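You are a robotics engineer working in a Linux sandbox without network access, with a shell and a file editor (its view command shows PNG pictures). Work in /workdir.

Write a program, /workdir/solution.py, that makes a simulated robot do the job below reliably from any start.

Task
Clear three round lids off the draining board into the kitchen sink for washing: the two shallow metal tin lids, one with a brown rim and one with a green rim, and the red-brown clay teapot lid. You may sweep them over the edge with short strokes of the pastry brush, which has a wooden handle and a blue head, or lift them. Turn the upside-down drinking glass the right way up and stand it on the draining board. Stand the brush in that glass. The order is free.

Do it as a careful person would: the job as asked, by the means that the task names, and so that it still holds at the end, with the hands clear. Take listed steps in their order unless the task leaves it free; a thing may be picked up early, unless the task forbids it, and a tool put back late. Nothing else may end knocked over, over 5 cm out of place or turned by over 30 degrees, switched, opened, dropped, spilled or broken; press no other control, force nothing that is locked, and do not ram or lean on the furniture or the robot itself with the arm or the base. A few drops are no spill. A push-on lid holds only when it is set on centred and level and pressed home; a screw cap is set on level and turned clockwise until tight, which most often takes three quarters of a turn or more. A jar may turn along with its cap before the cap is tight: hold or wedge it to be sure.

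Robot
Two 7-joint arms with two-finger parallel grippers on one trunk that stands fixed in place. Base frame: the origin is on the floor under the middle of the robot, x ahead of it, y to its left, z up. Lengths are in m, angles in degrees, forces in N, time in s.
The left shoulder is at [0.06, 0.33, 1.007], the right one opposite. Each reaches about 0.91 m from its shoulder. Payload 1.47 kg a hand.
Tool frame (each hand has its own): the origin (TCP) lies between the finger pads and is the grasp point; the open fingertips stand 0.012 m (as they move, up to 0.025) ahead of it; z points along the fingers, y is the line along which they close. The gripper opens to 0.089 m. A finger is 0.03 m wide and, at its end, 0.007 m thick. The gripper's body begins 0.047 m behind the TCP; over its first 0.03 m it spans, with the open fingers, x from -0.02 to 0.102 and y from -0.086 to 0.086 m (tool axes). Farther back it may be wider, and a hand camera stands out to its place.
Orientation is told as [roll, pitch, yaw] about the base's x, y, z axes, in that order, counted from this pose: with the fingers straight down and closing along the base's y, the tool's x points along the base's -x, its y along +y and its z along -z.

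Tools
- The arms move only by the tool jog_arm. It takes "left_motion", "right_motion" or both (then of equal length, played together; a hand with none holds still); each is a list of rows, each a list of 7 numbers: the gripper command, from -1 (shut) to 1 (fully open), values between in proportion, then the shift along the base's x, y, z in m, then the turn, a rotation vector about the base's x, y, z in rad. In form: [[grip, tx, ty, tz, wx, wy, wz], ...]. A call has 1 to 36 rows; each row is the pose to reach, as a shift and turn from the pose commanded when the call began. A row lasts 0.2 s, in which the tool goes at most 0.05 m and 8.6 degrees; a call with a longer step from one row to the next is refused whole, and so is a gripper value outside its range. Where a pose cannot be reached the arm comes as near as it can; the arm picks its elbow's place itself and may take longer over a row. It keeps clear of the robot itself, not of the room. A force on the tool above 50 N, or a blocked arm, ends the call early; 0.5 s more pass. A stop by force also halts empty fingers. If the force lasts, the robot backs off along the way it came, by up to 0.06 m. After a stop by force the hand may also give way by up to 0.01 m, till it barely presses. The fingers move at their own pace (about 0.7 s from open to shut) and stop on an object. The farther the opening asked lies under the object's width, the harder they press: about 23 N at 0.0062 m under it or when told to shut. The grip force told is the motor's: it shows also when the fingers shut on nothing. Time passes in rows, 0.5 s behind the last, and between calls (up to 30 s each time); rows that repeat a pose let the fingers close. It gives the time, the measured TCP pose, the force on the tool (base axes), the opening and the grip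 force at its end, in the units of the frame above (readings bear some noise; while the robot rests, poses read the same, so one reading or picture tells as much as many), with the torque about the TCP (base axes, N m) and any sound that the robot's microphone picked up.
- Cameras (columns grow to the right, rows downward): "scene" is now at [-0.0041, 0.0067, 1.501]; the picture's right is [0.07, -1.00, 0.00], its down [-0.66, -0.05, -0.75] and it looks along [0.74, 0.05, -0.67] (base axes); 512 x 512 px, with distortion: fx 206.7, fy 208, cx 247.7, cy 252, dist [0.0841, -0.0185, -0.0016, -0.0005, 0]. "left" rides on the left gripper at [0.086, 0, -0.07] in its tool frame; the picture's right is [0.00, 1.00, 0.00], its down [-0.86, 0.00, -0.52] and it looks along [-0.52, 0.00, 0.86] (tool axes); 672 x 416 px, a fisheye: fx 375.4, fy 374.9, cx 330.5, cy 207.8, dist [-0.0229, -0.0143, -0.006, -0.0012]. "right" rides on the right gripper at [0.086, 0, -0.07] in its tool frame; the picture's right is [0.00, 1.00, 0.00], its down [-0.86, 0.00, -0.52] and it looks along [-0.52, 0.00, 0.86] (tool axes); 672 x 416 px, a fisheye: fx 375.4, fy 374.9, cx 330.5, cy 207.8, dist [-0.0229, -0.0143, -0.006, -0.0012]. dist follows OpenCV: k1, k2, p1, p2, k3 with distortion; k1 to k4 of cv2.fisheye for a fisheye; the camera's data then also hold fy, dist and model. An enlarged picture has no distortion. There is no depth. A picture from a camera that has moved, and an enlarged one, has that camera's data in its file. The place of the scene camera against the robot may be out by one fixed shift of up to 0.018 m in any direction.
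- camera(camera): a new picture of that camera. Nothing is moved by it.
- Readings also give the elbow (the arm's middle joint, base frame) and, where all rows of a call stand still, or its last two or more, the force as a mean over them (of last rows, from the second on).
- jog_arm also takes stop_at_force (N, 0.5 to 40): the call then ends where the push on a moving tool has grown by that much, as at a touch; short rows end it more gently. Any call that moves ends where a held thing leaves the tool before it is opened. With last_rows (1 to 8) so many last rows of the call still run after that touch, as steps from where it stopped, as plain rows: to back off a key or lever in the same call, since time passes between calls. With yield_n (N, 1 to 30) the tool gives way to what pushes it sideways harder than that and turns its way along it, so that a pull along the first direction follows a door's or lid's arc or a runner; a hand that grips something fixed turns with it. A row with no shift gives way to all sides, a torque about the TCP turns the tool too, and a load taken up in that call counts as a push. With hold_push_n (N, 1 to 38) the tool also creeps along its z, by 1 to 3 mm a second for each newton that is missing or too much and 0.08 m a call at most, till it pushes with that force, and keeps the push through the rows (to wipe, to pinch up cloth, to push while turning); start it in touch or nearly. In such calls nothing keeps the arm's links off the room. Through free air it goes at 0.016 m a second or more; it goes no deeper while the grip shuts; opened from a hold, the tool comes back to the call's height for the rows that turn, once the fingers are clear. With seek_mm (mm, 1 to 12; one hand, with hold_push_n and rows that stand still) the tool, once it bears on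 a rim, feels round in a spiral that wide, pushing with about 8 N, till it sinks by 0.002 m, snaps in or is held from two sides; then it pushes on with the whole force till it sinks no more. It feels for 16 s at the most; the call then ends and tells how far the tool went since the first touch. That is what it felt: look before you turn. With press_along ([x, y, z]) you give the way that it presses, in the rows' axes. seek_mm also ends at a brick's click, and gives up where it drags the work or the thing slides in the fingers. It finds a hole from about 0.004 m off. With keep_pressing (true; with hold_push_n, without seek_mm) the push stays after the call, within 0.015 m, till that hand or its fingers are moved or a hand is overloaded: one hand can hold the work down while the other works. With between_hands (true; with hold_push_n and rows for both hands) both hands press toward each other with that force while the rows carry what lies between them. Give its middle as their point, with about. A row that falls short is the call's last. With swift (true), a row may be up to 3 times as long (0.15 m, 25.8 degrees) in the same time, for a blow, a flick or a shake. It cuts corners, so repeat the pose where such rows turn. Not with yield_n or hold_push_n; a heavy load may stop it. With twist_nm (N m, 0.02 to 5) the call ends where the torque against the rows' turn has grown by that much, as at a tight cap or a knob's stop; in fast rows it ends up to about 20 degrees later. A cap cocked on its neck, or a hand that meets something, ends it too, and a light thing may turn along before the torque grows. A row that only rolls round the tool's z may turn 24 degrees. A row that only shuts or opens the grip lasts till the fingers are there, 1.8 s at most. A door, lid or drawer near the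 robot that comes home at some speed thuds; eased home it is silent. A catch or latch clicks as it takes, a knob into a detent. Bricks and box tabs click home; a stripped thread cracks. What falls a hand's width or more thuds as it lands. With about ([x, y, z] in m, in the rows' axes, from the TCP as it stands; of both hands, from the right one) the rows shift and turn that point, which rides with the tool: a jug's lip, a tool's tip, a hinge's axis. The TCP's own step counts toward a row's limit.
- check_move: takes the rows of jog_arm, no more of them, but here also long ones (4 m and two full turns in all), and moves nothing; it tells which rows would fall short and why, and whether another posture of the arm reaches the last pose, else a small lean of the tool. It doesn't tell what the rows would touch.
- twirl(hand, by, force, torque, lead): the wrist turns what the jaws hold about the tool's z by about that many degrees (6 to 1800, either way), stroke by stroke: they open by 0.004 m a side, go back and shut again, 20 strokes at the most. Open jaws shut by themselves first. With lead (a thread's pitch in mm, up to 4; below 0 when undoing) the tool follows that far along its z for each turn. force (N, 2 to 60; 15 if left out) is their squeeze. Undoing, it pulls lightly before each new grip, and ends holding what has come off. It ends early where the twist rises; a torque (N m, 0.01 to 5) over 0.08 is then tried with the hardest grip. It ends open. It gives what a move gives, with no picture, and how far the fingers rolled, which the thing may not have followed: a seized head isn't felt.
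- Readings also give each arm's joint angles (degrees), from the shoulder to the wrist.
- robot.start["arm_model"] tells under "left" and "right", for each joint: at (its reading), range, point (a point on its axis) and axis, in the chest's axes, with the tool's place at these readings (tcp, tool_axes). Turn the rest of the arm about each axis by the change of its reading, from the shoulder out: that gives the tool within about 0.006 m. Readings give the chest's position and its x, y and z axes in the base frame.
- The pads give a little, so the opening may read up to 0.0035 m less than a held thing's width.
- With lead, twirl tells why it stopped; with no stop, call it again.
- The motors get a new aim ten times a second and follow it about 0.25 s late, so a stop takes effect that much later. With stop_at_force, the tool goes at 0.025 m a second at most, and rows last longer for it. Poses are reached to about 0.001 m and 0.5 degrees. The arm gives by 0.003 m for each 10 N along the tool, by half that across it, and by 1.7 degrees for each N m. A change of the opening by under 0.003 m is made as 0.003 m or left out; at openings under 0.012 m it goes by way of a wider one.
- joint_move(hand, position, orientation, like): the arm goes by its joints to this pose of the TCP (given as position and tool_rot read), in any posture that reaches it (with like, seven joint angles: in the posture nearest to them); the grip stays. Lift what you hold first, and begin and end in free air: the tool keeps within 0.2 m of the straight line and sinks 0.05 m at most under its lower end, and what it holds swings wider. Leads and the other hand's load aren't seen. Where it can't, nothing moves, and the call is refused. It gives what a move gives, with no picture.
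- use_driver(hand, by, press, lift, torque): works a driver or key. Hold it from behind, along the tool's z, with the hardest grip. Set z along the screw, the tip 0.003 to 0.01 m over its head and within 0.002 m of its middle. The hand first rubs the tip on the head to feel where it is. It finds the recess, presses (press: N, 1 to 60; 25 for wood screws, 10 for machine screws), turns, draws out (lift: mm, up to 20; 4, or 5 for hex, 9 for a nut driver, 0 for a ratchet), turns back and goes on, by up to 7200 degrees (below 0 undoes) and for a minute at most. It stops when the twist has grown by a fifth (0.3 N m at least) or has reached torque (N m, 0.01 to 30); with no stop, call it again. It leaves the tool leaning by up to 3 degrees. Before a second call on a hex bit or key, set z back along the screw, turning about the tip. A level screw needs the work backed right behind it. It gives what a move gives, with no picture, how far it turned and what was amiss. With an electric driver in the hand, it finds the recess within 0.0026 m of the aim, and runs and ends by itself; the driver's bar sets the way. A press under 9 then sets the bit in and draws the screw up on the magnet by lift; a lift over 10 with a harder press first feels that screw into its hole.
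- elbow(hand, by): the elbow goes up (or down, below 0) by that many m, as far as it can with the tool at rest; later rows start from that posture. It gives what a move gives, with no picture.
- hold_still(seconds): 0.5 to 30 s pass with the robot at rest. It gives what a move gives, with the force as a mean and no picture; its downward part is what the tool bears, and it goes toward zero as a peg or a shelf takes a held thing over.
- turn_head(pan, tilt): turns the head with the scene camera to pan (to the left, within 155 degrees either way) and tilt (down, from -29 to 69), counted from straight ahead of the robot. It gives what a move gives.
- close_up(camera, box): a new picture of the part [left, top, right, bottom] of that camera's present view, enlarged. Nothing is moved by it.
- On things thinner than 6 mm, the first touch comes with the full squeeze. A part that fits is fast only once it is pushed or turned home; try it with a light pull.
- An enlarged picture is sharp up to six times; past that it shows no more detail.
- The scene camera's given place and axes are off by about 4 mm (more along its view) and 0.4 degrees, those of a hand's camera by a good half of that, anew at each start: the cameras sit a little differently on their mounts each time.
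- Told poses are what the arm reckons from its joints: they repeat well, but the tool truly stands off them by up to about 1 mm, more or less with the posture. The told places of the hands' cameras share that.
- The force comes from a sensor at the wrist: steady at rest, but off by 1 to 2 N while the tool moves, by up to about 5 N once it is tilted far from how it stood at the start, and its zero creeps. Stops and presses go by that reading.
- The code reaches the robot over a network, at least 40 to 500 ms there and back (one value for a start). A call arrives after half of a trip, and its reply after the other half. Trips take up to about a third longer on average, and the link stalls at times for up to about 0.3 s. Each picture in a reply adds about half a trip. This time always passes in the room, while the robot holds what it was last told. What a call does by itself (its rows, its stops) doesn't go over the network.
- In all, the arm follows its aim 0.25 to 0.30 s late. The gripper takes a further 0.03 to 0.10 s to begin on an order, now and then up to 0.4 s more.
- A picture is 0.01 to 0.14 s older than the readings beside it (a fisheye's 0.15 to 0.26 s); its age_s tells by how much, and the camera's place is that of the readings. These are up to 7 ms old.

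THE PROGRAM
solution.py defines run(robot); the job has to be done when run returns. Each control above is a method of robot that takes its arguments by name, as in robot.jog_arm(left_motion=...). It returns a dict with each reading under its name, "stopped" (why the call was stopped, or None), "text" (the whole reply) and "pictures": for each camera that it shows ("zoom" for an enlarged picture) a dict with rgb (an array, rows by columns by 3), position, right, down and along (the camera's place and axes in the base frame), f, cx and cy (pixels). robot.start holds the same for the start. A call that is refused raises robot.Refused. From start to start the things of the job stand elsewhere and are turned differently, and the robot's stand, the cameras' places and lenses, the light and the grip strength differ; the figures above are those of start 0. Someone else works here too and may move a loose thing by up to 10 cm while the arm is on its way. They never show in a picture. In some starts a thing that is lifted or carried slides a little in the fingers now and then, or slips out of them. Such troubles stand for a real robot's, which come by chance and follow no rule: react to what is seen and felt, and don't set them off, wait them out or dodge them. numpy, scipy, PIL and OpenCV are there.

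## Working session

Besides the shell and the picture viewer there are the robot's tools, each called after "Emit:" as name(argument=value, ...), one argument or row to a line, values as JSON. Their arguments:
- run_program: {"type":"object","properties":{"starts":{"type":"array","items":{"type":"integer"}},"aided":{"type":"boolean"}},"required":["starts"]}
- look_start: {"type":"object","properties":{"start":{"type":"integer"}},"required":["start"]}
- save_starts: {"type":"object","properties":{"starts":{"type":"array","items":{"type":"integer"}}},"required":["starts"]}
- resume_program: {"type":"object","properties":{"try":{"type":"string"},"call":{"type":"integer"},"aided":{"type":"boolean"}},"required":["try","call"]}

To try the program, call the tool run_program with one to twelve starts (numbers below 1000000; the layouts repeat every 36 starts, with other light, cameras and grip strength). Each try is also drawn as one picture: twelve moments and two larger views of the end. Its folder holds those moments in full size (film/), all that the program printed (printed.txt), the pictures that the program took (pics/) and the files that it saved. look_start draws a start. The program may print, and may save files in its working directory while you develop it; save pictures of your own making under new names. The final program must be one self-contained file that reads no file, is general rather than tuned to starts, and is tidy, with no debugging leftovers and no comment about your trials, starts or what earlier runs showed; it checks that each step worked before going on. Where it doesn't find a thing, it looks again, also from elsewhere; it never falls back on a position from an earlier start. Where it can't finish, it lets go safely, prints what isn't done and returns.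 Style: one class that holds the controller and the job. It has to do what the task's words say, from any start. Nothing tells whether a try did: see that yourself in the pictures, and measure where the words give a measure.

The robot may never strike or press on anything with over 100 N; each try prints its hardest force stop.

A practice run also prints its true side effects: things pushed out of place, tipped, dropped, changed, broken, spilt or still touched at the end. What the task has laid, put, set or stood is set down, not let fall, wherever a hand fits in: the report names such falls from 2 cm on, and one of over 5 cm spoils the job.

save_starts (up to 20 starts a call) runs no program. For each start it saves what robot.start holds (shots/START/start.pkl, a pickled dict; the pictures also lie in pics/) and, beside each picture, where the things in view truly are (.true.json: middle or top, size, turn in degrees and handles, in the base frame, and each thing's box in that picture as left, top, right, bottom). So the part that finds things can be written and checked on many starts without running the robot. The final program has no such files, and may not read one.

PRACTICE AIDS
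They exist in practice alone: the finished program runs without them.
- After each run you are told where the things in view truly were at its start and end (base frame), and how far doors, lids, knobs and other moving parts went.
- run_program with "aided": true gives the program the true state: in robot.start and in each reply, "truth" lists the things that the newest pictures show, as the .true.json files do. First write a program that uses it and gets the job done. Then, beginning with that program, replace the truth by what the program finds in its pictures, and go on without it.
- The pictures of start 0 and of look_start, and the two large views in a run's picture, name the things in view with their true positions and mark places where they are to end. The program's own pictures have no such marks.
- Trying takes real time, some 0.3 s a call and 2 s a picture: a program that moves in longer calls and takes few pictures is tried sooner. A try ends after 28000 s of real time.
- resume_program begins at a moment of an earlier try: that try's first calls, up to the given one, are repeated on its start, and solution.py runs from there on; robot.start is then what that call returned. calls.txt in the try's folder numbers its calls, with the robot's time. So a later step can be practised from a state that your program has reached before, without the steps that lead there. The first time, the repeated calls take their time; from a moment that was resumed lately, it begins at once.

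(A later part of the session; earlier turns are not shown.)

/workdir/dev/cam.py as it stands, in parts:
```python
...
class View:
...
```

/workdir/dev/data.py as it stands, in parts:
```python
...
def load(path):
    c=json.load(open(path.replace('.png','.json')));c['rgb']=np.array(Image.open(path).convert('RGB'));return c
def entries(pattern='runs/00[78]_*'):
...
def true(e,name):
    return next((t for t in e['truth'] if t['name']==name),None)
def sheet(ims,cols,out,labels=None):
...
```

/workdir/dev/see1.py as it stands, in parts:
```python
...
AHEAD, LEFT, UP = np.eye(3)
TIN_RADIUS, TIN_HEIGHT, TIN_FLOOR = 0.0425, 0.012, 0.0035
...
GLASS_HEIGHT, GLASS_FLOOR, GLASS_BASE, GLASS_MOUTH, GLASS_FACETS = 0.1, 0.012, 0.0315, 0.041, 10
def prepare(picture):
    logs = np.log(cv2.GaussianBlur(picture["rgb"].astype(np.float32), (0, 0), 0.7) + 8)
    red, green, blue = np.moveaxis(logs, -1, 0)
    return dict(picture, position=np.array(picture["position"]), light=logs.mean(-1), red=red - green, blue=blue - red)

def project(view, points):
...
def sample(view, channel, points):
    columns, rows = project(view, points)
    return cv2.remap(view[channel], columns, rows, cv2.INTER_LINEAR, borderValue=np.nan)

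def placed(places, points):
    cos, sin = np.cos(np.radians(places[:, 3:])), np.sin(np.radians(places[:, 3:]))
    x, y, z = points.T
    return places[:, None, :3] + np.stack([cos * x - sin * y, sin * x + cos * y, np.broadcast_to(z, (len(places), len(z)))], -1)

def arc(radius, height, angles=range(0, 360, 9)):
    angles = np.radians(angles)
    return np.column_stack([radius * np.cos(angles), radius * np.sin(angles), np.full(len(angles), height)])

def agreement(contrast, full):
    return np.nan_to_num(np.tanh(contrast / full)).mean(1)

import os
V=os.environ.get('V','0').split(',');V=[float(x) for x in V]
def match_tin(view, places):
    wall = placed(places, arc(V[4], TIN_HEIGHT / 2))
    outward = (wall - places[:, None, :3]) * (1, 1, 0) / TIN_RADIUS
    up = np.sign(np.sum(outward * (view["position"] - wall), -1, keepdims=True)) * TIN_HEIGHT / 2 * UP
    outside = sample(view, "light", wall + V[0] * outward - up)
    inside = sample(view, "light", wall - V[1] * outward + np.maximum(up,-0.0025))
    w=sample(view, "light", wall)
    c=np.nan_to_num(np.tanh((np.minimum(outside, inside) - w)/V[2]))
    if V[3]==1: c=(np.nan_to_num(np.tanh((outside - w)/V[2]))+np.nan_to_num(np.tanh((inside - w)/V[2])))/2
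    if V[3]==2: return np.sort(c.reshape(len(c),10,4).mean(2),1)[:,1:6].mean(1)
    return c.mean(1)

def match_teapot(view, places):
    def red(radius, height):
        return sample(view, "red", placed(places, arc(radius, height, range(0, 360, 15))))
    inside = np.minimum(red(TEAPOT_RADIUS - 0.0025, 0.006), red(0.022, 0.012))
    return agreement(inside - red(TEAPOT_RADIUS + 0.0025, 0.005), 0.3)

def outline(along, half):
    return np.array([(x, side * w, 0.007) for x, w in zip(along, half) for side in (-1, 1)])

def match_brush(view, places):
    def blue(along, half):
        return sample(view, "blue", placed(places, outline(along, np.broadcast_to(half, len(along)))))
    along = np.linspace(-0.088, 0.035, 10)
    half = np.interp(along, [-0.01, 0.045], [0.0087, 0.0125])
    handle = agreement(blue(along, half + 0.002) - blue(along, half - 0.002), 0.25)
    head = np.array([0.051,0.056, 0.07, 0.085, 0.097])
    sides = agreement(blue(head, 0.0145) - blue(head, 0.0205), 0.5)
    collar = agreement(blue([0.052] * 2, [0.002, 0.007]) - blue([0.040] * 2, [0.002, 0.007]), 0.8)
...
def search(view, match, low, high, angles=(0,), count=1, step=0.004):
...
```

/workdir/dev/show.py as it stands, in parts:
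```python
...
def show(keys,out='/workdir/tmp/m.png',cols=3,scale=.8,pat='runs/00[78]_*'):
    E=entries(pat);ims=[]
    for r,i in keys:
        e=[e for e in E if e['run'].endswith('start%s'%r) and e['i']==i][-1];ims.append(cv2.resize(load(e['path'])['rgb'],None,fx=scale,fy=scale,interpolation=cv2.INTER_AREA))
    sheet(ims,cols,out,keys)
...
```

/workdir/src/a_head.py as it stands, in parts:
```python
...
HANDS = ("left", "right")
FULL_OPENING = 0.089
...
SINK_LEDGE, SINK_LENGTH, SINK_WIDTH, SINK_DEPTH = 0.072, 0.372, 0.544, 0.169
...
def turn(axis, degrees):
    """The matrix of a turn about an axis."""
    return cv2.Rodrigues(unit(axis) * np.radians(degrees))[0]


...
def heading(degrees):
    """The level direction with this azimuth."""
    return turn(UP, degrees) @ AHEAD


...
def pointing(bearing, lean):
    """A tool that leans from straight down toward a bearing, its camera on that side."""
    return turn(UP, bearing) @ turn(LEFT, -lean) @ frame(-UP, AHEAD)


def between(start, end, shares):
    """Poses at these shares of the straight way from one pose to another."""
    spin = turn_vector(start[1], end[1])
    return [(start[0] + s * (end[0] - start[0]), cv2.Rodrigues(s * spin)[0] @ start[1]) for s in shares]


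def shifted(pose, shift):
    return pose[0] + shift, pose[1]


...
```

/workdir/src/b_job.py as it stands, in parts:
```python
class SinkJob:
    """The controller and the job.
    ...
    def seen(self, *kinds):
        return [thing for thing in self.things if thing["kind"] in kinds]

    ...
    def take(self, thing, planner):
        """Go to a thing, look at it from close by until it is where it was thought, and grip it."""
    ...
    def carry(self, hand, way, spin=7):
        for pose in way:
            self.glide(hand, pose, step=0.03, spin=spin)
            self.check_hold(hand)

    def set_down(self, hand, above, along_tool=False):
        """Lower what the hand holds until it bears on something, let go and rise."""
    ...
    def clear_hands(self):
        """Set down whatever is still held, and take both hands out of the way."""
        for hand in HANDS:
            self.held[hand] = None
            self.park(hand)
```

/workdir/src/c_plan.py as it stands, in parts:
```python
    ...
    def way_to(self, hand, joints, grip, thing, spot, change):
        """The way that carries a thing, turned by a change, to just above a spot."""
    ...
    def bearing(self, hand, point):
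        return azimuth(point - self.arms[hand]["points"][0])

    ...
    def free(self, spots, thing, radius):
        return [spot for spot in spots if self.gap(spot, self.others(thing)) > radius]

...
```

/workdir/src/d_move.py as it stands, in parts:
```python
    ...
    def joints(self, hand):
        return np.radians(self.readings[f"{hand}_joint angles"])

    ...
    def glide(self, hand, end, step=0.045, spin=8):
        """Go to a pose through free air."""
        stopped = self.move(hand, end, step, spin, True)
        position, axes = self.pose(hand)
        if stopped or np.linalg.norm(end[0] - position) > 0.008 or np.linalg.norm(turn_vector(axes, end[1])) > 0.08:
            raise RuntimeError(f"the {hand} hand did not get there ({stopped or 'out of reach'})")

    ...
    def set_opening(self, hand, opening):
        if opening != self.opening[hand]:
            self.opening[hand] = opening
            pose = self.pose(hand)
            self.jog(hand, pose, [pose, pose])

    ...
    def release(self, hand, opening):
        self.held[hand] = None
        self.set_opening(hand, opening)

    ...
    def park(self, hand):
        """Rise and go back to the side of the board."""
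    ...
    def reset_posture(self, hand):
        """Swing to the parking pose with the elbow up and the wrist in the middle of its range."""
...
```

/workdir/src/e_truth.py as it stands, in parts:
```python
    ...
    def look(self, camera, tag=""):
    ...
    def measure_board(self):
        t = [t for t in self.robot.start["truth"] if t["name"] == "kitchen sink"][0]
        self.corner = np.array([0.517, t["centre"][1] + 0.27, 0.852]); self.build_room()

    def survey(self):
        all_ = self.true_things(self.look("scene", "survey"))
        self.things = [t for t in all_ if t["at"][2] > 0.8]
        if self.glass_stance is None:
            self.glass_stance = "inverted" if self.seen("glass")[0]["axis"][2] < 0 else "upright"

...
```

```bash
cd /workdir && python3 - <<'EOF'
s=open('dev/see1.py').read()
a=s.index('import os');b=s.index('def match_teapot')
s=s[:a]+'''def match_tin(view, places):
    wall = placed(places, arc(TIN_RADIUS - 0.0013, TIN_HEIGHT / 2))
    outward = (wall - places[:, None, :3]) * (1, 1, 0) / TIN_RADIUS
    rise = np.sign(np.sum(outward * (view["position"] - wall), -1, keepdims=True)) * TIN_HEIGHT / 2 * UP
    outside = sample(view, "light", wall + 0.005 * outward - rise)
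    inside = sample(view, "light", wall - 0.005 * outward + np.maximum(rise, TIN_FLOOR - TIN_HEIGHT / 2))
    return agreement(np.minimum(outside, inside) - sample(view, "light", wall), 0.15)

def match_board(view, places):
    def light(x, y, z=0):
        return sample(view, "light", placed(places, np.column_stack(np.broadcast_arrays(x, y, z))))
    xs, ys, seam = np.linspace(0.03, 0.3, 12), np.linspace(0.02, 0.4, 16), np.array([0.01, 0.025, 0.04, 0.055, 0.45, 0.47])
    left = agreement(light(xs, 0.426 - 0.004) - light(xs, 0.426 + 0.004), 0.6)
    front = agreement(np.minimum(light(0.008, ys), light(0, ys, -0.022)) - light(0, ys, -0.008), 0.6)
    joint = agreement(np.minimum(light(seam, -0.004), light(seam, 0.004)) - light(seam, 0), 0.4)
    return (left + front + joint) / 3

def match_head(view, places):
    def blue(radius):
        return sample(view, "blue", placed(places, arc(radius, 0.007, range(0, 360, 45))))
    return agreement(blue(0.007) - blue(0.045), 0.8)

def match_facets(view, places):
    def light(radius):
        angles = np.arange(4.5, 360, 9)
        return sample(view, "light", placed(places, arc(radius * np.cos(np.radians(18)) / np.cos(np.radians(angles % 36 - 18)), GLASS_HEIGHT, angles)))
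    return agreement(abs(light(GLASS_BASE + 0.0012) - light(GLASS_BASE - 0.0012)), 0.5)

'''+s[b:]
s=s.replace("return np.array([(x, side * w, 0.007)","return np.array([(x - 0.053, side * w, 0.007)")
open('dev/see1.py','w').write(s)
EOF
cat > dev/eval2.py <<'EOF'
import sys,time;sys.path.insert(0,'/workdir/dev')
from data import *;import see1 as S
import numpy as np
np.set_printoptions(precision=4,suppress=True,linewidth=160)
E=entries();shift={}
def rng(e): return np.array([.5,e['edge']-.03,.852]),np.array([.96,e['edge']+.45,.852])
def brush(v,low,high):
    out=[]
    for sc,h in S.search(v,S.match_head,low,high,count=2,step=.006):
        out+=S.search(v,S.match_brush,h[:3]-(.05,.05,0),h[:3]+(.05,.05,0),angles=np.arange(0,360,4.))
    sc,b=max(out,key=lambda f:f[0]);a=np.radians(b[3]);return sc,b[:2]-.053*np.array([np.cos(a),np.sin(a)]),b[3]
R={k:[] for k in('lid','board','brush','inverted','upright','hbrush','facet')}
for e in E:
    if e['i']==0:
        v=S.prepare(load(e['path']));A=[];b=[]
        for sc,q in S.search(v,S.match_tin,*rng(e),count=2)+S.search(v,S.match_teapot,*rng(e)):
            t=min((t for t in e['truth'] if 'lid' in t['name']),key=lambda t:np.linalg.norm(t['centre'][:2]-q[:2]));d=(q[:3]-v['position'])/(v['position'][2]-q[2])
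            A+=[[1,0,d[0]],[0,1,d[1]]];b+=list(t['centre'][:2]-q[:2])
        shift[e['run']]=np.linalg.lstsq(np.array(A+[[0,0,.15]]),np.array(b+[0]),rcond=None)[0]
    if e['tag']=='survey':
        v=S.prepare(load(e['path']));v['position']=v['position']+shift[e['run']]
        if e['i']==0:
            sc,c=S.search(v,S.match_board,np.array([.42,-.2,.85]),np.array([.62,.1,.85]),step=.003)[0];R['board'].append([sc,*(c[:2]-(.517,e['edge']))])
        t=true(e,'pastry brush')
        if t and t['tilt']<10 and (e['i']==0 or e['i']>12):
            sc,c,a=brush(v,*rng(e));R['brush'].append([sc,*(c-t['centre'][:2]),(a-t['yaw']+180)%360-180])
        g=true(e,'drinking glass');k='inverted' if g['tilt']>90 else 'upright';c=np.array([*g['centre'][:2],.852])
        if e['i']==0 or k=='upright':
            sc,q=S.search(v,getattr(S,'match_'+k),c-(.04,.04,0),c+(.04,.04,0))[0];R[k].append([sc,*(q[:2]-c[:2])])
    if e['tag']=='brush':
        v=S.prepare(load(e['path']));t=true(e,'pastry brush');c=np.array([*t['centre'][:2],.852]);t0=time.time()
        sc,c,a=brush(v,c-(.2,.2,0),c+(.2,.2,0));R['hbrush'].append([sc,*(c-t['centre'][:2]),(a-t['yaw']+180)%360-180,time.time()-t0])
    if e['tag']=='glass':
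        v=S.prepare(load(e['path']));t=true(e,'drinking glass');c=np.array([*t['centre'][:2],.852])
        sc,q=S.search(v,S.match_inverted,c-(.1,.1,0),c+(.1,.1,0))[0]
        s2,q=S.search(v,S.match_facets,q[:3]-(.005,.005,0),q[:3]+(.0055,.0055,0),angles=np.arange(-18,18,4.),step=.001)[0];R['facet'].append([sc,s2,*(q[:2]-c[:2]),q[3]])
for k,r in R.items():
    if r: r=np.array(r);print(k,len(r),'\n  mean',r.mean(0),'sd',r.std(0),'\n  min',r.min(0),'max',r.max(0))
print(np.array(list(shift.values())).T)
EOF
python3 dev/eval2.py
```

```text
board 15 
  mean [ 0.58   -0.0043  0.0021] sd [0.0793 0.0018 0.0042] 
  min [ 0.4851 -0.0078 -0.0031] max [ 0.8255 -0.0014  0.0086]
brush 34 
  mean [ 0.7109  0.0047  0.0019 -0.1188] sd [0.1001 0.0038 0.0019 1.2186] 
  min [ 0.546  -0.002  -0.0012 -1.48  ] max [0.8241 0.0106 0.0059 3.52  ]
inverted 15 
  mean [0.729  0.0052 0.0026] sd [0.0368 0.0012 0.0016] 
  min [0.6558 0.0035 0.    ] max [0.7718 0.007  0.006 ]
upright 36 
  mean [0.8774 0.0075 0.0012] sd [0.0146 0.0008 0.0008] 
  min [ 0.8432  0.0055 -0.0005] max [0.9069 0.0085 0.0025]
hbrush 24 
  mean [ 0.759  -0.0073  0.0056 -8.25    0.3637] sd [ 0.1125  0.03    0.0152 35.9368  0.035 ] 
  min [   0.4113   -0.15     -0.0028 -180.        0.311 ] max [0.8957 0.006  0.0621 0.48   0.4455]
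facet 15 
  mean [ 0.6293  0.5382  0.0121  0.0034 -0.9653] sd [0.2955 0.1957 0.0235 0.0127 4.427 ] 
  min [  0.1352   0.1984  -0.0075  -0.009  -10.    ] max [ 0.8593  0.7494  0.0592  0.0475 11.    ]
[[-0.0161  0.0033 -0.0042  0.0012 -0.0171 -0.0118 -0.0155  0.011  -0.0003  0.0062 -0.0016 -0.0149 -0.0024  0.0029 -0.0086]
 [-0.0074 -0.0141  0.0023  0.0142  0.0035 -0.0019 -0.0037 -0.011  -0.0073  0.0071  0.0129 -0.0003 -0.0036  0.0047  0.0135]
 [-0.0045 -0.0041 -0.0008 -0.001  -0.0039 -0.0009 -0.0006  0.0021 -0.0062 -0.0016 -0.0037 -0.0032 -0.0041 -0.0102 -0.0072]]
```

```bash
cd /workdir && cat > src/z_collect.py <<'EOF'


def overview(self, hand, target):
    axes = pointing(self.bearing(hand, target), 40)
    camera = target - 0.33 * axes @ np.array([-0.52, 0, 0.86])
    pose = camera - axes @ np.array([0.086, 0, -0.07]), axes
    self.set_opening(hand, FULL_OPENING)
    self.glide(hand, shifted(self.pose(hand), max(0, 1.06 - self.pose(hand)[0][2]) * UP))
    self.glide(hand, pose)
    return self.look(hand, "overview")

def true_things(self, view):
    out = []
    for t in view["truth"]:
        kind = {"coffee bean tin lid": "tin", "ground coffee tin lid": "tin", "teapot lid": "teapot", "pastry brush": "brush", "drinking glass": "glass"}.get(t["name"])
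        if not kind: continue
        th = {"kind": kind, "at": np.array([*t["centre"][:2], 0.852 if t["centre"][2] > 0.8 else 0.683])}
        if kind == "brush": th["axis"] = heading(t["yaw"])
        if kind == "glass":
            th["axis"] = -UP if t["tilt"] > 170 else UP if t["tilt"] < 10 else heading(t["yaw"])
            th["facet"] = t["yaw"]
        out.append(th)
    return out
SinkJob.true_things = true_things

def run(robot):
    j = SinkJob(robot)
    rng = np.random.default_rng(int(abs(robot.start["left_position"][0]) * 1e6))
    robot.turn_head(pan=8, tilt=42)
    for hand in HANDS: j.reset_posture(hand)
    j.measure_board(); j.survey()
    overview(j, "right", j.corner + (0.17, 0.14, 0)); j.park("right")
    overview(j, "left", j.corner + (0.24, 0.25, 0)); j.park("left")
    for n in range(3):
        try:
            j.survey()
            glass = j.seen("glass")[0]
            _, grip, way, _ = j.take(glass, j.plan_glass)
            spots = [j.corner + (rng.uniform(0.12, 0.4), rng.uniform(0.12, 0.37), 0) for _ in range(80)]
            for spot in j.free(spots, glass, 0.075 if n < 2 else 0.1):
                if n < 2:
                    w = j.way_to("left", j.joints("left"), grip, glass, spot, turn(UP, rng.uniform(-25, 25)))
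                    if w: break
            if n < 2:
                j.carry("left", w); j.set_down("left", w[-1], along_tool=True)
                here = j.pose("left"); j.look("left", "near glass")
                for k in range(2):
                    try:
                        j.glide("left", shifted(here, np.array([rng.uniform(-0.07, 0.03), rng.uniform(-0.08, 0.08), -0.02]))); j.look("left", "near glass")
                    except RuntimeError as e: print(e)
            else:
                j.carry("left", way[:-1])
                share = rng.choice([0.4, 0.7, 1.0])
                j.carry("left", between(j.pose("left"), way[-1], [share]), spin=4)
                print("drop at share", share, j.pose("left")[0])
                j.release("left", FULL_OPENING); robot.hold_still(seconds=2)
                j.look("left", "dropped")
        except RuntimeError as e:
            print(e)
        j.clear_hands()
    j.survey()
    print([t for t in j.LOG[-1]["truth"] if "glass" in t["name"]])
    g = j.seen("glass")
    if g:
        overview(j, "left", g[0]["at"]); j.park("left")
    overview(j, "right", j.corner + (0.24, -0.272, -SINK_DEPTH)); j.park("right")
EOF
cat src/a_head.py src/b_job.py src/c_plan.py src/d_move.py src/e_truth.py src/y_trace.py src/z_collect.py > solution.py
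```

```text
(no output)
```

Emit:
run_program(
  starts=[15,16,17,18,19,20],
  aided=true,
)

```text
start 15: the program crashed; ended at 93 s after 55 calls; force stops 0; side effects: none; picture: runs/009_start15/film.png
truly, at the start (base frame, m): coffee bean tin lid middle [0.557, 0.026, 0.858], turned 127.0 degrees; kitchen sink middle [0.775, -0.32, 0.746], turned -90.0 degrees; ground coffee tin lid middle [0.579, 0.176, 0.858], turned 174.0 degrees; teapot lid middle [0.717, 0.051, 0.867], turned 107.0 degrees; drinking glass middle [0.83, 0.205, 0.902], turned -90.0 degrees; draining board top [0.66, 0.08, 0.852], turned -90.0 degrees; pastry brush middle [0.712, 0.254, 0.858], turned -105.0 degrees
truly, at the end (base frame, m): 
truly, parts that move: gas stove knob turns from 0 (shut) to 150 (open) degrees: 0 at the start, 0 to 0 on the way, 0 at the end; kettle lid turns from 0 (shut) to 82 (open) degrees: -0 at the start, -0 to -0 on the way, -0 at the end; sink unit cutlery drawer slides from 0 (shut) to 389 (open) mm: 0 at the start, 0 to 0 on the way, 0 at the end; gas cock turns from 0 (shut) to 90 (open) degrees: 0 at the start, 0 to 0 on the way, 0 at the end
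Traceback (most recent call last):
  File "solution.py", line 768, in run
    glass = j.seen("glass")[0]
            ~~~~~~~~~~~~~~~^^^
IndexError: list index out of range

start 16: the program ran to its end; ended at 153 s after 80 calls; force stops 0; side effects: glass was dropped, not set down; drinking glass was let fall 6 cm into its place; picture: runs/009_start16/film.png
truly, at the start (base frame, m): coffee bean tin lid middle [0.551, -0.018, 0.858], turned 91.0 degrees; kitchen sink middle [0.775, -0.32, 0.746], turned -90.0 degrees; ground coffee tin lid middle [0.556, 0.141, 0.858], turned 6.0 degrees; teapot lid middle [0.759, 0.018, 0.867], turned 18.0 degrees; drinking glass middle [0.83, 0.205, 0.902], turned -90.0 degrees; draining board top [0.66, 0.08, 0.852], turned -90.0 degrees; pastry brush middle [0.742, 0.324, 0.857], turned 28.0 degrees
truly, at the end (base frame, m): coffee bean tin lid middle [0.551, -0.018, 0.858], turned 91.0 degrees; kitchen sink middle [0.775, -0.32, 0.746], turned -90.0 degrees; ground coffee tin lid middle [0.556, 0.141, 0.858], turned 6.0 degrees; teapot lid middle [0.759, 0.018, 0.867], turned 18.0 degrees; drinking glass middle [0.706, 0.116, 0.888], turned -74.0 degrees; draining board top [0.66, 0.08, 0.852], turned -90.0 degrees; pastry brush middle [0.742, 0.324, 0.857], turned 28.0 degrees; gas stove knob middle [0.59, 0.462, 0.736], turned to 0.0 degrees (shut 0.0, open 150.0); frying pan middle [0.71, 0.545, 0.843], turned 170.0 degrees; kettle lid middle [0.658, 0.769, 0.905], turned to -0.0 degrees (shut 0.0, open 82.0)
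truly, parts that move: gas stove knob turns from 0 (shut) to 150 (open) degrees: 0 at the start, 0 to 0 on the way, 0 at the end; kettle lid turns from 0 (shut) to 82 (open) degrees: -0 at the start, -0 to -0 on the way, -0 at the end; sink unit cutlery drawer slides from 0 (shut) to 389 (open) mm: 0 at the start, 0 to 0 on the way, 0 at the end; gas cock turns from 0 (shut) to 90 (open) degrees: 0 at the start, 0 to 0 on the way, 0 at the end; cold water tap turns from 0 (shut) to 120 (open) degrees: 0 at the start, 0 to 0 on the way, 0 at the end
drop at share 0.4 [0.6666 0.1347 0.9668]
[{'name': 'drinking glass', 'centre': [0.706, 0.116, 0.888], 'size': [0.082, 0.078, 0.1], 'yaw': -74.0, 'tilt': 85, 'foot_top_z': [0.84, 0.936]}]

start 17: the program ran to its end; ended at 174 s after 81 calls; force stops 0; side effects: glass was dropped, not set down; drinking glass was let fall 8 cm into its place; picture: runs/009_start17/film.png
truly, at the start (base frame, m): coffee bean tin lid middle [0.587, 0.007, 0.858], turned 141.0 degrees; kitchen sink middle [0.775, -0.32, 0.746], turned -90.0 degrees; ground coffee tin lid middle [0.552, 0.146, 0.858], turned 110.0 degrees; teapot lid middle [0.766, 0.018, 0.867], turned 144.0 degrees; drinking glass middle [0.83, 0.205, 0.902], turned -90.0 degrees; draining board top [0.66, 0.08, 0.852], turned -90.0 degrees; pastry brush middle [0.843, 0.31, 0.857], turned 176.0 degrees
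truly, at the end (base frame, m): coffee bean tin lid middle [0.587, 0.007, 0.858], turned 141.0 degrees; kitchen sink middle [0.775, -0.32, 0.746], turned -90.0 degrees; ground coffee tin lid middle [0.552, 0.146, 0.858], turned 110.0 degrees; teapot lid middle [0.766, 0.018, 0.867], turned 144.0 degrees; drinking glass middle [0.694, 0.045, 0.887], turned -153.0 degrees; draining board top [0.66, 0.08, 0.852], turned -90.0 degrees; pastry brush middle [0.843, 0.31, 0.857], turned 176.0 degrees; gas stove knob middle [0.59, 0.462, 0.736], turned to 0.0 degrees (shut 0.0, open 150.0); frying pan middle [0.71, 0.545, 0.843], turned 170.0 degrees; kettle lid middle [0.658, 0.769, 0.905], turned to -0.0 degrees (shut 0.0, open 82.0)
truly, parts that move: gas stove knob turns from 0 (shut) to 150 (open) degrees: 0 at the start, 0 to 0 on the way, 0 at the end; kettle lid turns from 0 (shut) to 82 (open) degrees: -0 at the start, -0 to -0 on the way, -0 at the end; sink unit cutlery drawer slides from 0 (shut) to 389 (open) mm: 0 at the start, 0 to 0 on the way, 0 at the end; gas cock turns from 0 (shut) to 90 (open) degrees: 0 at the start, 0 to 0 on the way, 0 at the end; cold water tap turns from 0 (shut) to 120 (open) degrees: 0 at the start, 0 to 0 on the way, 0 at the end
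drop at share 1.0 [0.6422 0.123  0.9604]
[{'name': 'drinking glass', 'centre': [0.694, 0.045, 0.887], 'size': [0.082, 0.078, 0.1], 'yaw': -153.0, 'tilt': 86, 'foot_top_z': [0.832, 0.942]}]

start 18: the program ran to its end; ended at 128 s after 71 calls; force stops 0; side effects: glass was dropped, not set down; drinking glass was let fall 8 cm into its place; picture: runs/009_start18/film.png
truly, at the start (base frame, m): coffee bean tin lid middle [0.6, 0.03, 0.858], turned -90.0 degrees; kitchen sink middle [0.775, -0.32, 0.746], turned -90.0 degrees; ground coffee tin lid middle [0.566, 0.158, 0.858], turned 152.0 degrees; teapot lid middle [0.729, 0.089, 0.867], turned 132.0 degrees; drinking glass middle [0.83, 0.205, 0.902], turned -90.0 degrees; draining board top [0.66, 0.08, 0.852], turned -90.0 degrees; pastry brush middle [0.618, 0.291, 0.858], turned -168.0 degrees
truly, at the end (base frame, m): coffee bean tin lid middle [0.6, 0.03, 0.858], turned -90.0 degrees; kitchen sink middle [0.775, -0.32, 0.746], turned -90.0 degrees; ground coffee tin lid middle [0.566, 0.158, 0.858], turned 152.0 degrees; teapot lid middle [0.729, 0.089, 0.867], turned 132.0 degrees; drinking glass middle [0.674, 0.044, 0.888], turned 36.0 degrees; draining board top [0.66, 0.08, 0.852], turned -90.0 degrees; pastry brush middle [0.618, 0.291, 0.858], turned -168.0 degrees; gas stove knob middle [0.59, 0.462, 0.736], turned to 0.0 degrees (shut 0.0, open 150.0); kettle lid middle [0.658, 0.769, 0.905], turned to -0.0 degrees (shut 0.0, open 82.0); frying pan middle [0.71, 0.545, 0.843], turned 170.0 degrees
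truly, parts that move: gas stove knob turns from 0 (shut) to 150 (open) degrees: 0 at the start, 0 to 0 on the way, 0 at the end; kettle lid turns from 0 (shut) to 82 (open) degrees: -0 at the start, -0 to -0 on the way, -0 at the end; sink unit cutlery drawer slides from 0 (shut) to 389 (open) mm: 0 at the start, 0 to 0 on the way, 0 at the end; gas cock turns from 0 (shut) to 90 (open) degrees: 0 at the start, 0 to 0 on the way, 0 at the end
the left hand did not get there (stopped in row 3 (left hand): the held thing left the tool; the commanded pose is now the measured one)
drop at share 1.0 [0.6418 0.1229 0.9609]
[{'name': 'drinking glass', 'centre': [0.674, 0.044, 0.888], 'size': [0.082, 0.078, 0.1], 'yaw': 36.0, 'tilt': 86, 'foot_top_z': [0.829, 0.946]}]

start 19: the program crashed; ended at 58 s after 35 calls; force stops 0; side effects: none; picture: runs/009_start19/film.png
truly, at the start (base frame, m): coffee bean tin lid middle [0.617, 0.061, 0.858], turned 142.0 degrees; kitchen sink middle [0.775, -0.27, 0.746], turned -90.0 degrees; ground coffee tin lid middle [0.558, 0.201, 0.858], turned 104.0 degrees; teapot lid middle [0.732, 0.068, 0.867], turned -2.0 degrees; drinking glass middle [0.83, 0.255, 0.902], turned -90.0 degrees; draining board top [0.66, 0.13, 0.852], turned -90.0 degrees; pastry brush middle [0.739, 0.248, 0.858], turned 81.0 degrees
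truly, at the end (base frame, m): 
truly, parts that move: gas stove knob turns from 0 (shut) to 150 (open) degrees: 0 at the start, 0 to 0 on the way, 0 at the end; microwave door turns from 0 (shut) to 95 (open) degrees: 0 at the start, 0 to 0 on the way, 0 at the end; sink unit cutlery drawer slides from 0 (shut) to 389 (open) mm: 0 at the start, 0 to 0 on the way, 0 at the end; gas cock turns from 0 (shut) to 90 (open) degrees: 0 at the start, 0 to 0 on the way, 0 at the end
Traceback (most recent call last):
  File "solution.py", line 768, in run
    glass = j.seen("glass")[0]
            ~~~~~~~~~~~~~~~^^^
IndexError: list index out of range

start 20: the program crashed; ended at 115 s after 71 calls; force stops 0; side effects: none; picture: runs/009_start20/film.png
truly, at the start (base frame, m): coffee bean tin lid middle [0.586, 0.028, 0.858], turned -93.0 degrees; kitchen sink middle [0.775, -0.32, 0.746], turned -90.0 degrees; ground coffee tin lid middle [0.566, 0.146, 0.858], turned -3.0 degrees; teapot lid middle [0.683, 0.172, 0.867], turned -178.0 degrees; drinking glass middle [0.83, 0.205, 0.902], turned -90.0 degrees; draining board top [0.66, 0.08, 0.852], turned -90.0 degrees; pastry brush middle [0.601, 0.354, 0.856], turned 171.0 degrees
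truly, at the end (base frame, m): coffee bean tin lid middle [0.586, 0.028, 0.858], turned -93.0 degrees; kitchen sink middle [0.775, -0.32, 0.746], turned -90.0 degrees; ground coffee tin lid middle [0.566, 0.146, 0.858], turned -3.0 degrees; teapot lid middle [0.679, 0.178, 0.867], turned -177.0 degrees; drinking glass middle [0.951, 0.113, 0.889], turned 21.0 degrees; draining board top [0.66, 0.08, 0.852], turned -90.0 degrees; pastry brush middle [0.601, 0.354, 0.856], turned 171.0 degrees; utensil pot middle [1.021, 0.165, 1.313], turned -90.0 degrees; turner middle [1.019, 0.183, 1.36], turned 78.0 degrees; ladle middle [1.025, 0.142, 1.358], turned -98.0 degrees; sink unit cutlery drawer middle [0.738, 0.212, 0.701], slid to 0.0 (shut 0.0, open 0.389)
truly, parts that move: gas stove knob turns from 0 (shut) to 150 (open) degrees: 0 at the start, 0 to 0 on the way, 0 at the end; kettle lid turns from 0 (shut) to 82 (open) degrees: -0 at the start, -0 to -0 on the way, -0 at the end; sink unit cutlery drawer slides from 0 (shut) to 389 (open) mm: 0 at the start, 0 to 0 on the way, 0 at the end; gas cock turns from 0 (shut) to 90 (open) degrees: 0 at the start, 0 to 0 on the way, 0 at the end
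drop at share 0.4 [0.6655 0.135  0.9671]
[{'name': 'drinking glass', 'centre': [0.951, 0.113, 0.889], 'size': [0.082, 0.078, 0.1], 'yaw': 21.0, 'tilt': 85, 'foot_top_z': [0.838, 0.939]}]
Traceback (most recent call last):
  File "solution.py", line 796, in run
    overview(j, "left", g[0]["at"]); j.park("left")
    ~~~~~~~~^^^^^^^^^^^^^^^^^^^^^^^
  File "solution.py", line 740, in overview
    self.glide(hand, pose)
    ~~~~~~~~~~^^^^^^^^^^^^
  File "solution.py", line 589, in glide
    raise RuntimeError(f"the {hand} hand did not get there ({stopped or 'out of reach'})")
RuntimeError: the left hand did not get there (out of reach)
```

```bash
cd /workdir && tail -12 runs/009_start19/trace.txt | cut -c1-200; grep -B3 "left the tool" runs/009_start18/trace.txt | cut -c1-200; python3 - <<'EOF'
import sys;sys.path.insert(0,'dev')
from data import *;from show import show
E=entries('runs/009*')
for r in (15,19,18):
    print(r,[(e['i'],e['tag'],(lambda g:g and (g['centre'][:2],g['tilt']))(true(e,'drinking glass'))) for e in E if e['run'].endswith(str(r))])
last=lambda r:max(e['i'] for e in E if e['run'].endswith(str(r)))
show([(15,last(15)),(19,last(19)),(19,last(19)-1),(19,1),(19,2),(16,last(16))],pat='runs/009*')
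EOF
```

```text
    34.2 l n13 [0.83, 0.2547, 0.9262] [0.3, 50.1, -179.7] F[0.0, 0.2, 0.0] T[0.0, 0.01, -0.03] w0.0888 q[7, 40, -5, 90, -31, 0, 36]   
    35.8 l n2 [0.8299, 0.2545, 0.9259] [0.4, 50.1, -179.6] F[0.2, 0.5, 0.0] T[-0.06, -0.04, -0.04] w0.0727 q[7, 40, -5, 90, -31, 0, 36]   
    37.1 l n3 [0.8298, 0.2548, 0.9767] [-0.4, 49.7, 179.8] F[-0.1, 0.2, -2.3] T[0.0, -0.01, -0.04] w0.0727 q[4, 36, 0, 88, -29, 7, 31]   
    39.8 l n10 [0.6545, 0.3311, 0.9755] [-0.2, 50.3, 166.4] F[0.0, 0.1, -2.2] T[0.0, 0.01, -0.03] w0.0727 q[-72, 18, 66, 132, -33, -7, 6]   
    40.9 l n2 [0.6555, 0.3319, 0.9507] [0.3, 49.7, 166.1] F[0.0, 0.2, -2.4] T[-0.01, 0.0, -0.04] w0.0727 q[-64, 20, 57, 133, -32, -10, 5]   
    44.6 l n30 [0.6561, 0.3307, 0.9268] [0.3, 49.8, 166.1] F[-0.2, 0.2, -0.3] T[-0.07, -0.05, -0.06] w0.0727 q[-54, 21, 47, 133, -29, -15, 2] stopped in row 15 (left hand): TOUCH along as t  
    45.9 l n2 [0.6561, 0.3318, 0.9268] [0.3, 49.8, 166.1] F[0.0, 0.3, 0.0] T[-0.01, 0.02, -0.05] w0.0888 q[-54, 21, 47, 133, -29, -15, 2]   
    47.6 l n5 [0.6112, 0.3426, 0.9652] [0.2, 49.8, 166.1] F[0.1, 0.3, -0.4] T[-0.02, -0.01, -0.05] w0.0888 q[-92, 19, 82, 140, -42, -9, 11]   
    49.3 l n5 [0.6109, 0.3432, 1.0353] [0.2, 49.9, 166.1] F[-0.1, 0.4, -0.3] T[-0.03, -0.02, -0.06] w0.0888 q[-110, 28, 105, 136, -44, 7, 12]   
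    50.7 l n2 [0.6319, 0.3769, 1.0162] [0.3, 49.9, 166.0] F[0.0, -0.1, 0.0] T[0.01, 0.0, -0.02] w0.0888 q[-100, 30, 92, 132, -43, 5, 7]   
    52.1 l n2 [0.5936, 0.4074, 1.0141] [0.0, 49.9, 166.1] F[0.4, 0.0, -0.2] T[0.0, 0.05, -0.04] w0.0888 q[-114, 35, 100, 138, -46, 8, 4]   
    53.7 l n3 [0.544, 0.4007, 1.0521] [-0.1, 49.9, 166.2] F[0.0, 0.5, -0.6] T[-0.05, -0.04, -0.07] w0.0888 q[-130, 44, 117, 144, -47, 17, 6]   
    30.9 l n4 [0.7846, 0.2053, 0.964] [0.0, 49.9, -180.0] F[0.4, 0.1, 0.1] T[0.03, 0.08, -0.04] w0.0888 q[11, 30, -5, 97, -48, 5, 54]   
    34.0 l n12 [0.8302, 0.2043, 0.9271] [-0.1, 50.3, 179.9] F[0.5, -0.4, 0.8] T[0.08, 0.15, 0.01] w0.0888 q[10, 42, -4, 85, -46, 5, 52]   
    35.9 l n2 [0.83, 0.2048, 0.9262] [-0.1, 50.2, 180.0] F[-0.5, -0.1, 0.1] T[0.12, 0.08, 0.01] w0.0728 q[10, 42, -4, 85, -46, 5, 52]   
    38.1 l n3 [0.8298, 0.205, 0.9793] [0.0, 49.9, -179.9] F[0.2, 1.0, 1.5] T[0.06, 0.03, -0.01] w0.0 q[5, 37, 3, 85, -41, 11, 44] stopped in row 3 (left hand): the held thing left the tool; the comman
the left hand did not get there (stopped in row 3 (left hand): the held thing left the tool; the commanded pose is now the measured one)
15 [(0, 'survey', ([0.83, 0.205], 180)), (1, 'overview', ([0.83, 0.205], 180)), (2, 'overview', ([0.83, 0.205], 180)), (3, 'survey', ([0.83, 0.205], 180)), (4, 'glass', ([0.83, 0.205], 180)), (5, 'near glass', ([0.861, 0.083], 180)), (6, 'near glass', ([0.861, 0.083], 180)), (7, 'near glass', ([0.861, 0.083], 180)), (8, 'survey', ([0.861, 0.083], 180)), (9, 'glass', ([0.861, 0.083], 180)), (10, 'near glass', None), (11, 'near glass', None), (12, 'near glass', None), (13, 'survey', None)]
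19 [(0, 'survey', ([0.83, 0.255], 180)), (1, 'overview', ([0.83, 0.255], 180)), (2, 'overview', ([0.83, 0.255], 180)), (3, 'survey', ([0.83, 0.255], 180)), (4, 'glass', ([0.83, 0.255], 180)), (5, 'near glass', None), (6, 'near glass', None), (7, 'near glass', None), (8, 'survey', None)]
18 [(0, 'survey', ([0.83, 0.205], 180)), (1, 'overview', ([0.83, 0.205], 180)), (2, 'overview', ([0.83, 0.205], 180)), (3, 'survey', ([0.83, 0.205], 180)), (4, 'glass', ([0.83, 0.205], 180)), (5, 'survey', ([0.817, 0.204], 180)), (6, 'glass', ([0.817, 0.204], 180)), (7, 'near glass', ([0.866, 0.305], 180)), (8, 'near glass', ([0.866, 0.305], 180)), (9, 'near glass', ([0.866, 0.305], 180)), (10, 'survey', ([0.866, 0.305], 180)), (11, 'glass', ([0.866, 0.305], 180)), (12, 'dropped', ([0.674, 0.044], 86)), (13, 'survey', ([0.674, 0.044], 86)), (14, 'overview', ([0.674, 0.044], 86)), (15, 'overview', ([0.674, 0.044], 86))]
```

View /workdir/tmp/m.png

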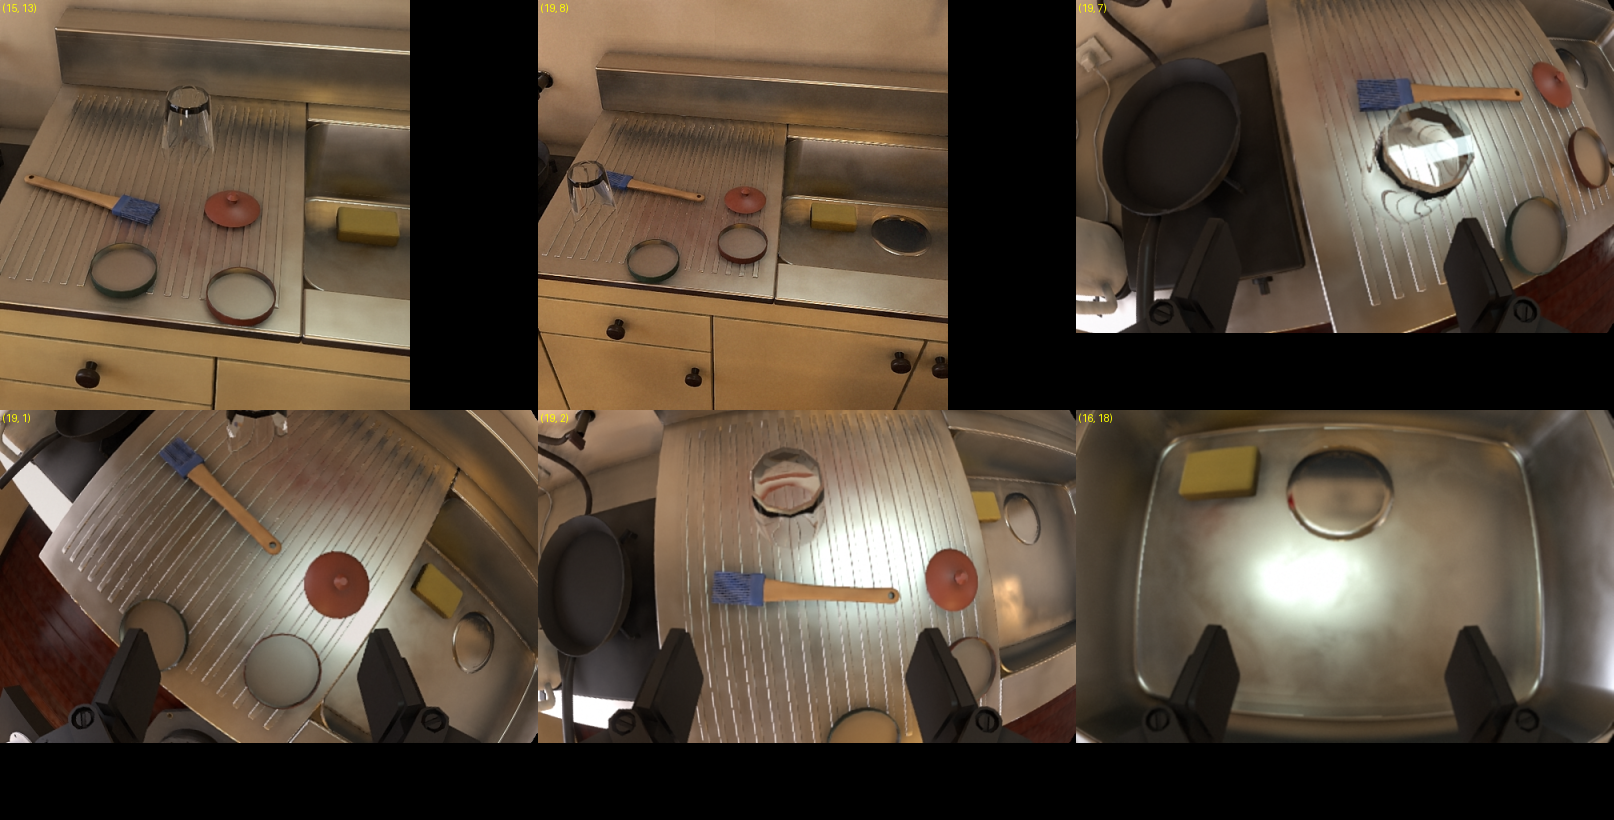

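```bash
cd /workdir && python3 - <<'EOF'
import sys;sys.path.insert(0,'dev')
from data import *;from cam import View;import cv2
E=entries('runs/009*')
print([(e['run'][9:],e['i'],len(e['truth'])) for e in E if e['run'].endswith('19')])
ims=[];lab=[]
def crop(e,size):
    g=true(e,'drinking glass');v=View(load(e['path']));c=v.project(g['centre']);d=np.linalg.norm(v.o-g['centre']);n=int(v.f[0]*.19/d)
    return cv2.resize(cv2.getRectSubPix(v.rgb,(n,n),tuple(map(float,c))),(size,size),interpolation=cv2.INTER_CUBIC)
for e in E:
    g=true(e,'drinking glass')
    if g and (e['tag'] in('near glass',) or e['tag']=='glass' and e['i']>4) and g['tilt']>170: ims.append(crop(e,200));lab.append(f"{e['run'][9:]}:{e['i']}")
ims=ims[:32];lab=lab[:32]
for e in E:
    g=true(e,'drinking glass')
    if g and g['tilt']<100: ims.append(crop(e,200));lab.append(f"{e['run'][9:]}:{e['i']} {e['camera']} {g['yaw']}")
print(len(ims))
sheet(ims,8,'tmp/m.png',lab)
EOF
```

```text
[('19', 0, 9), ('19', 1, 9), ('19', 2, 12), ('19', 3, 9), ('19', 4, 14), ('19', 5, 0), ('19', 6, 0), ('19', 7, 0), ('19', 8, 0)]
46
```

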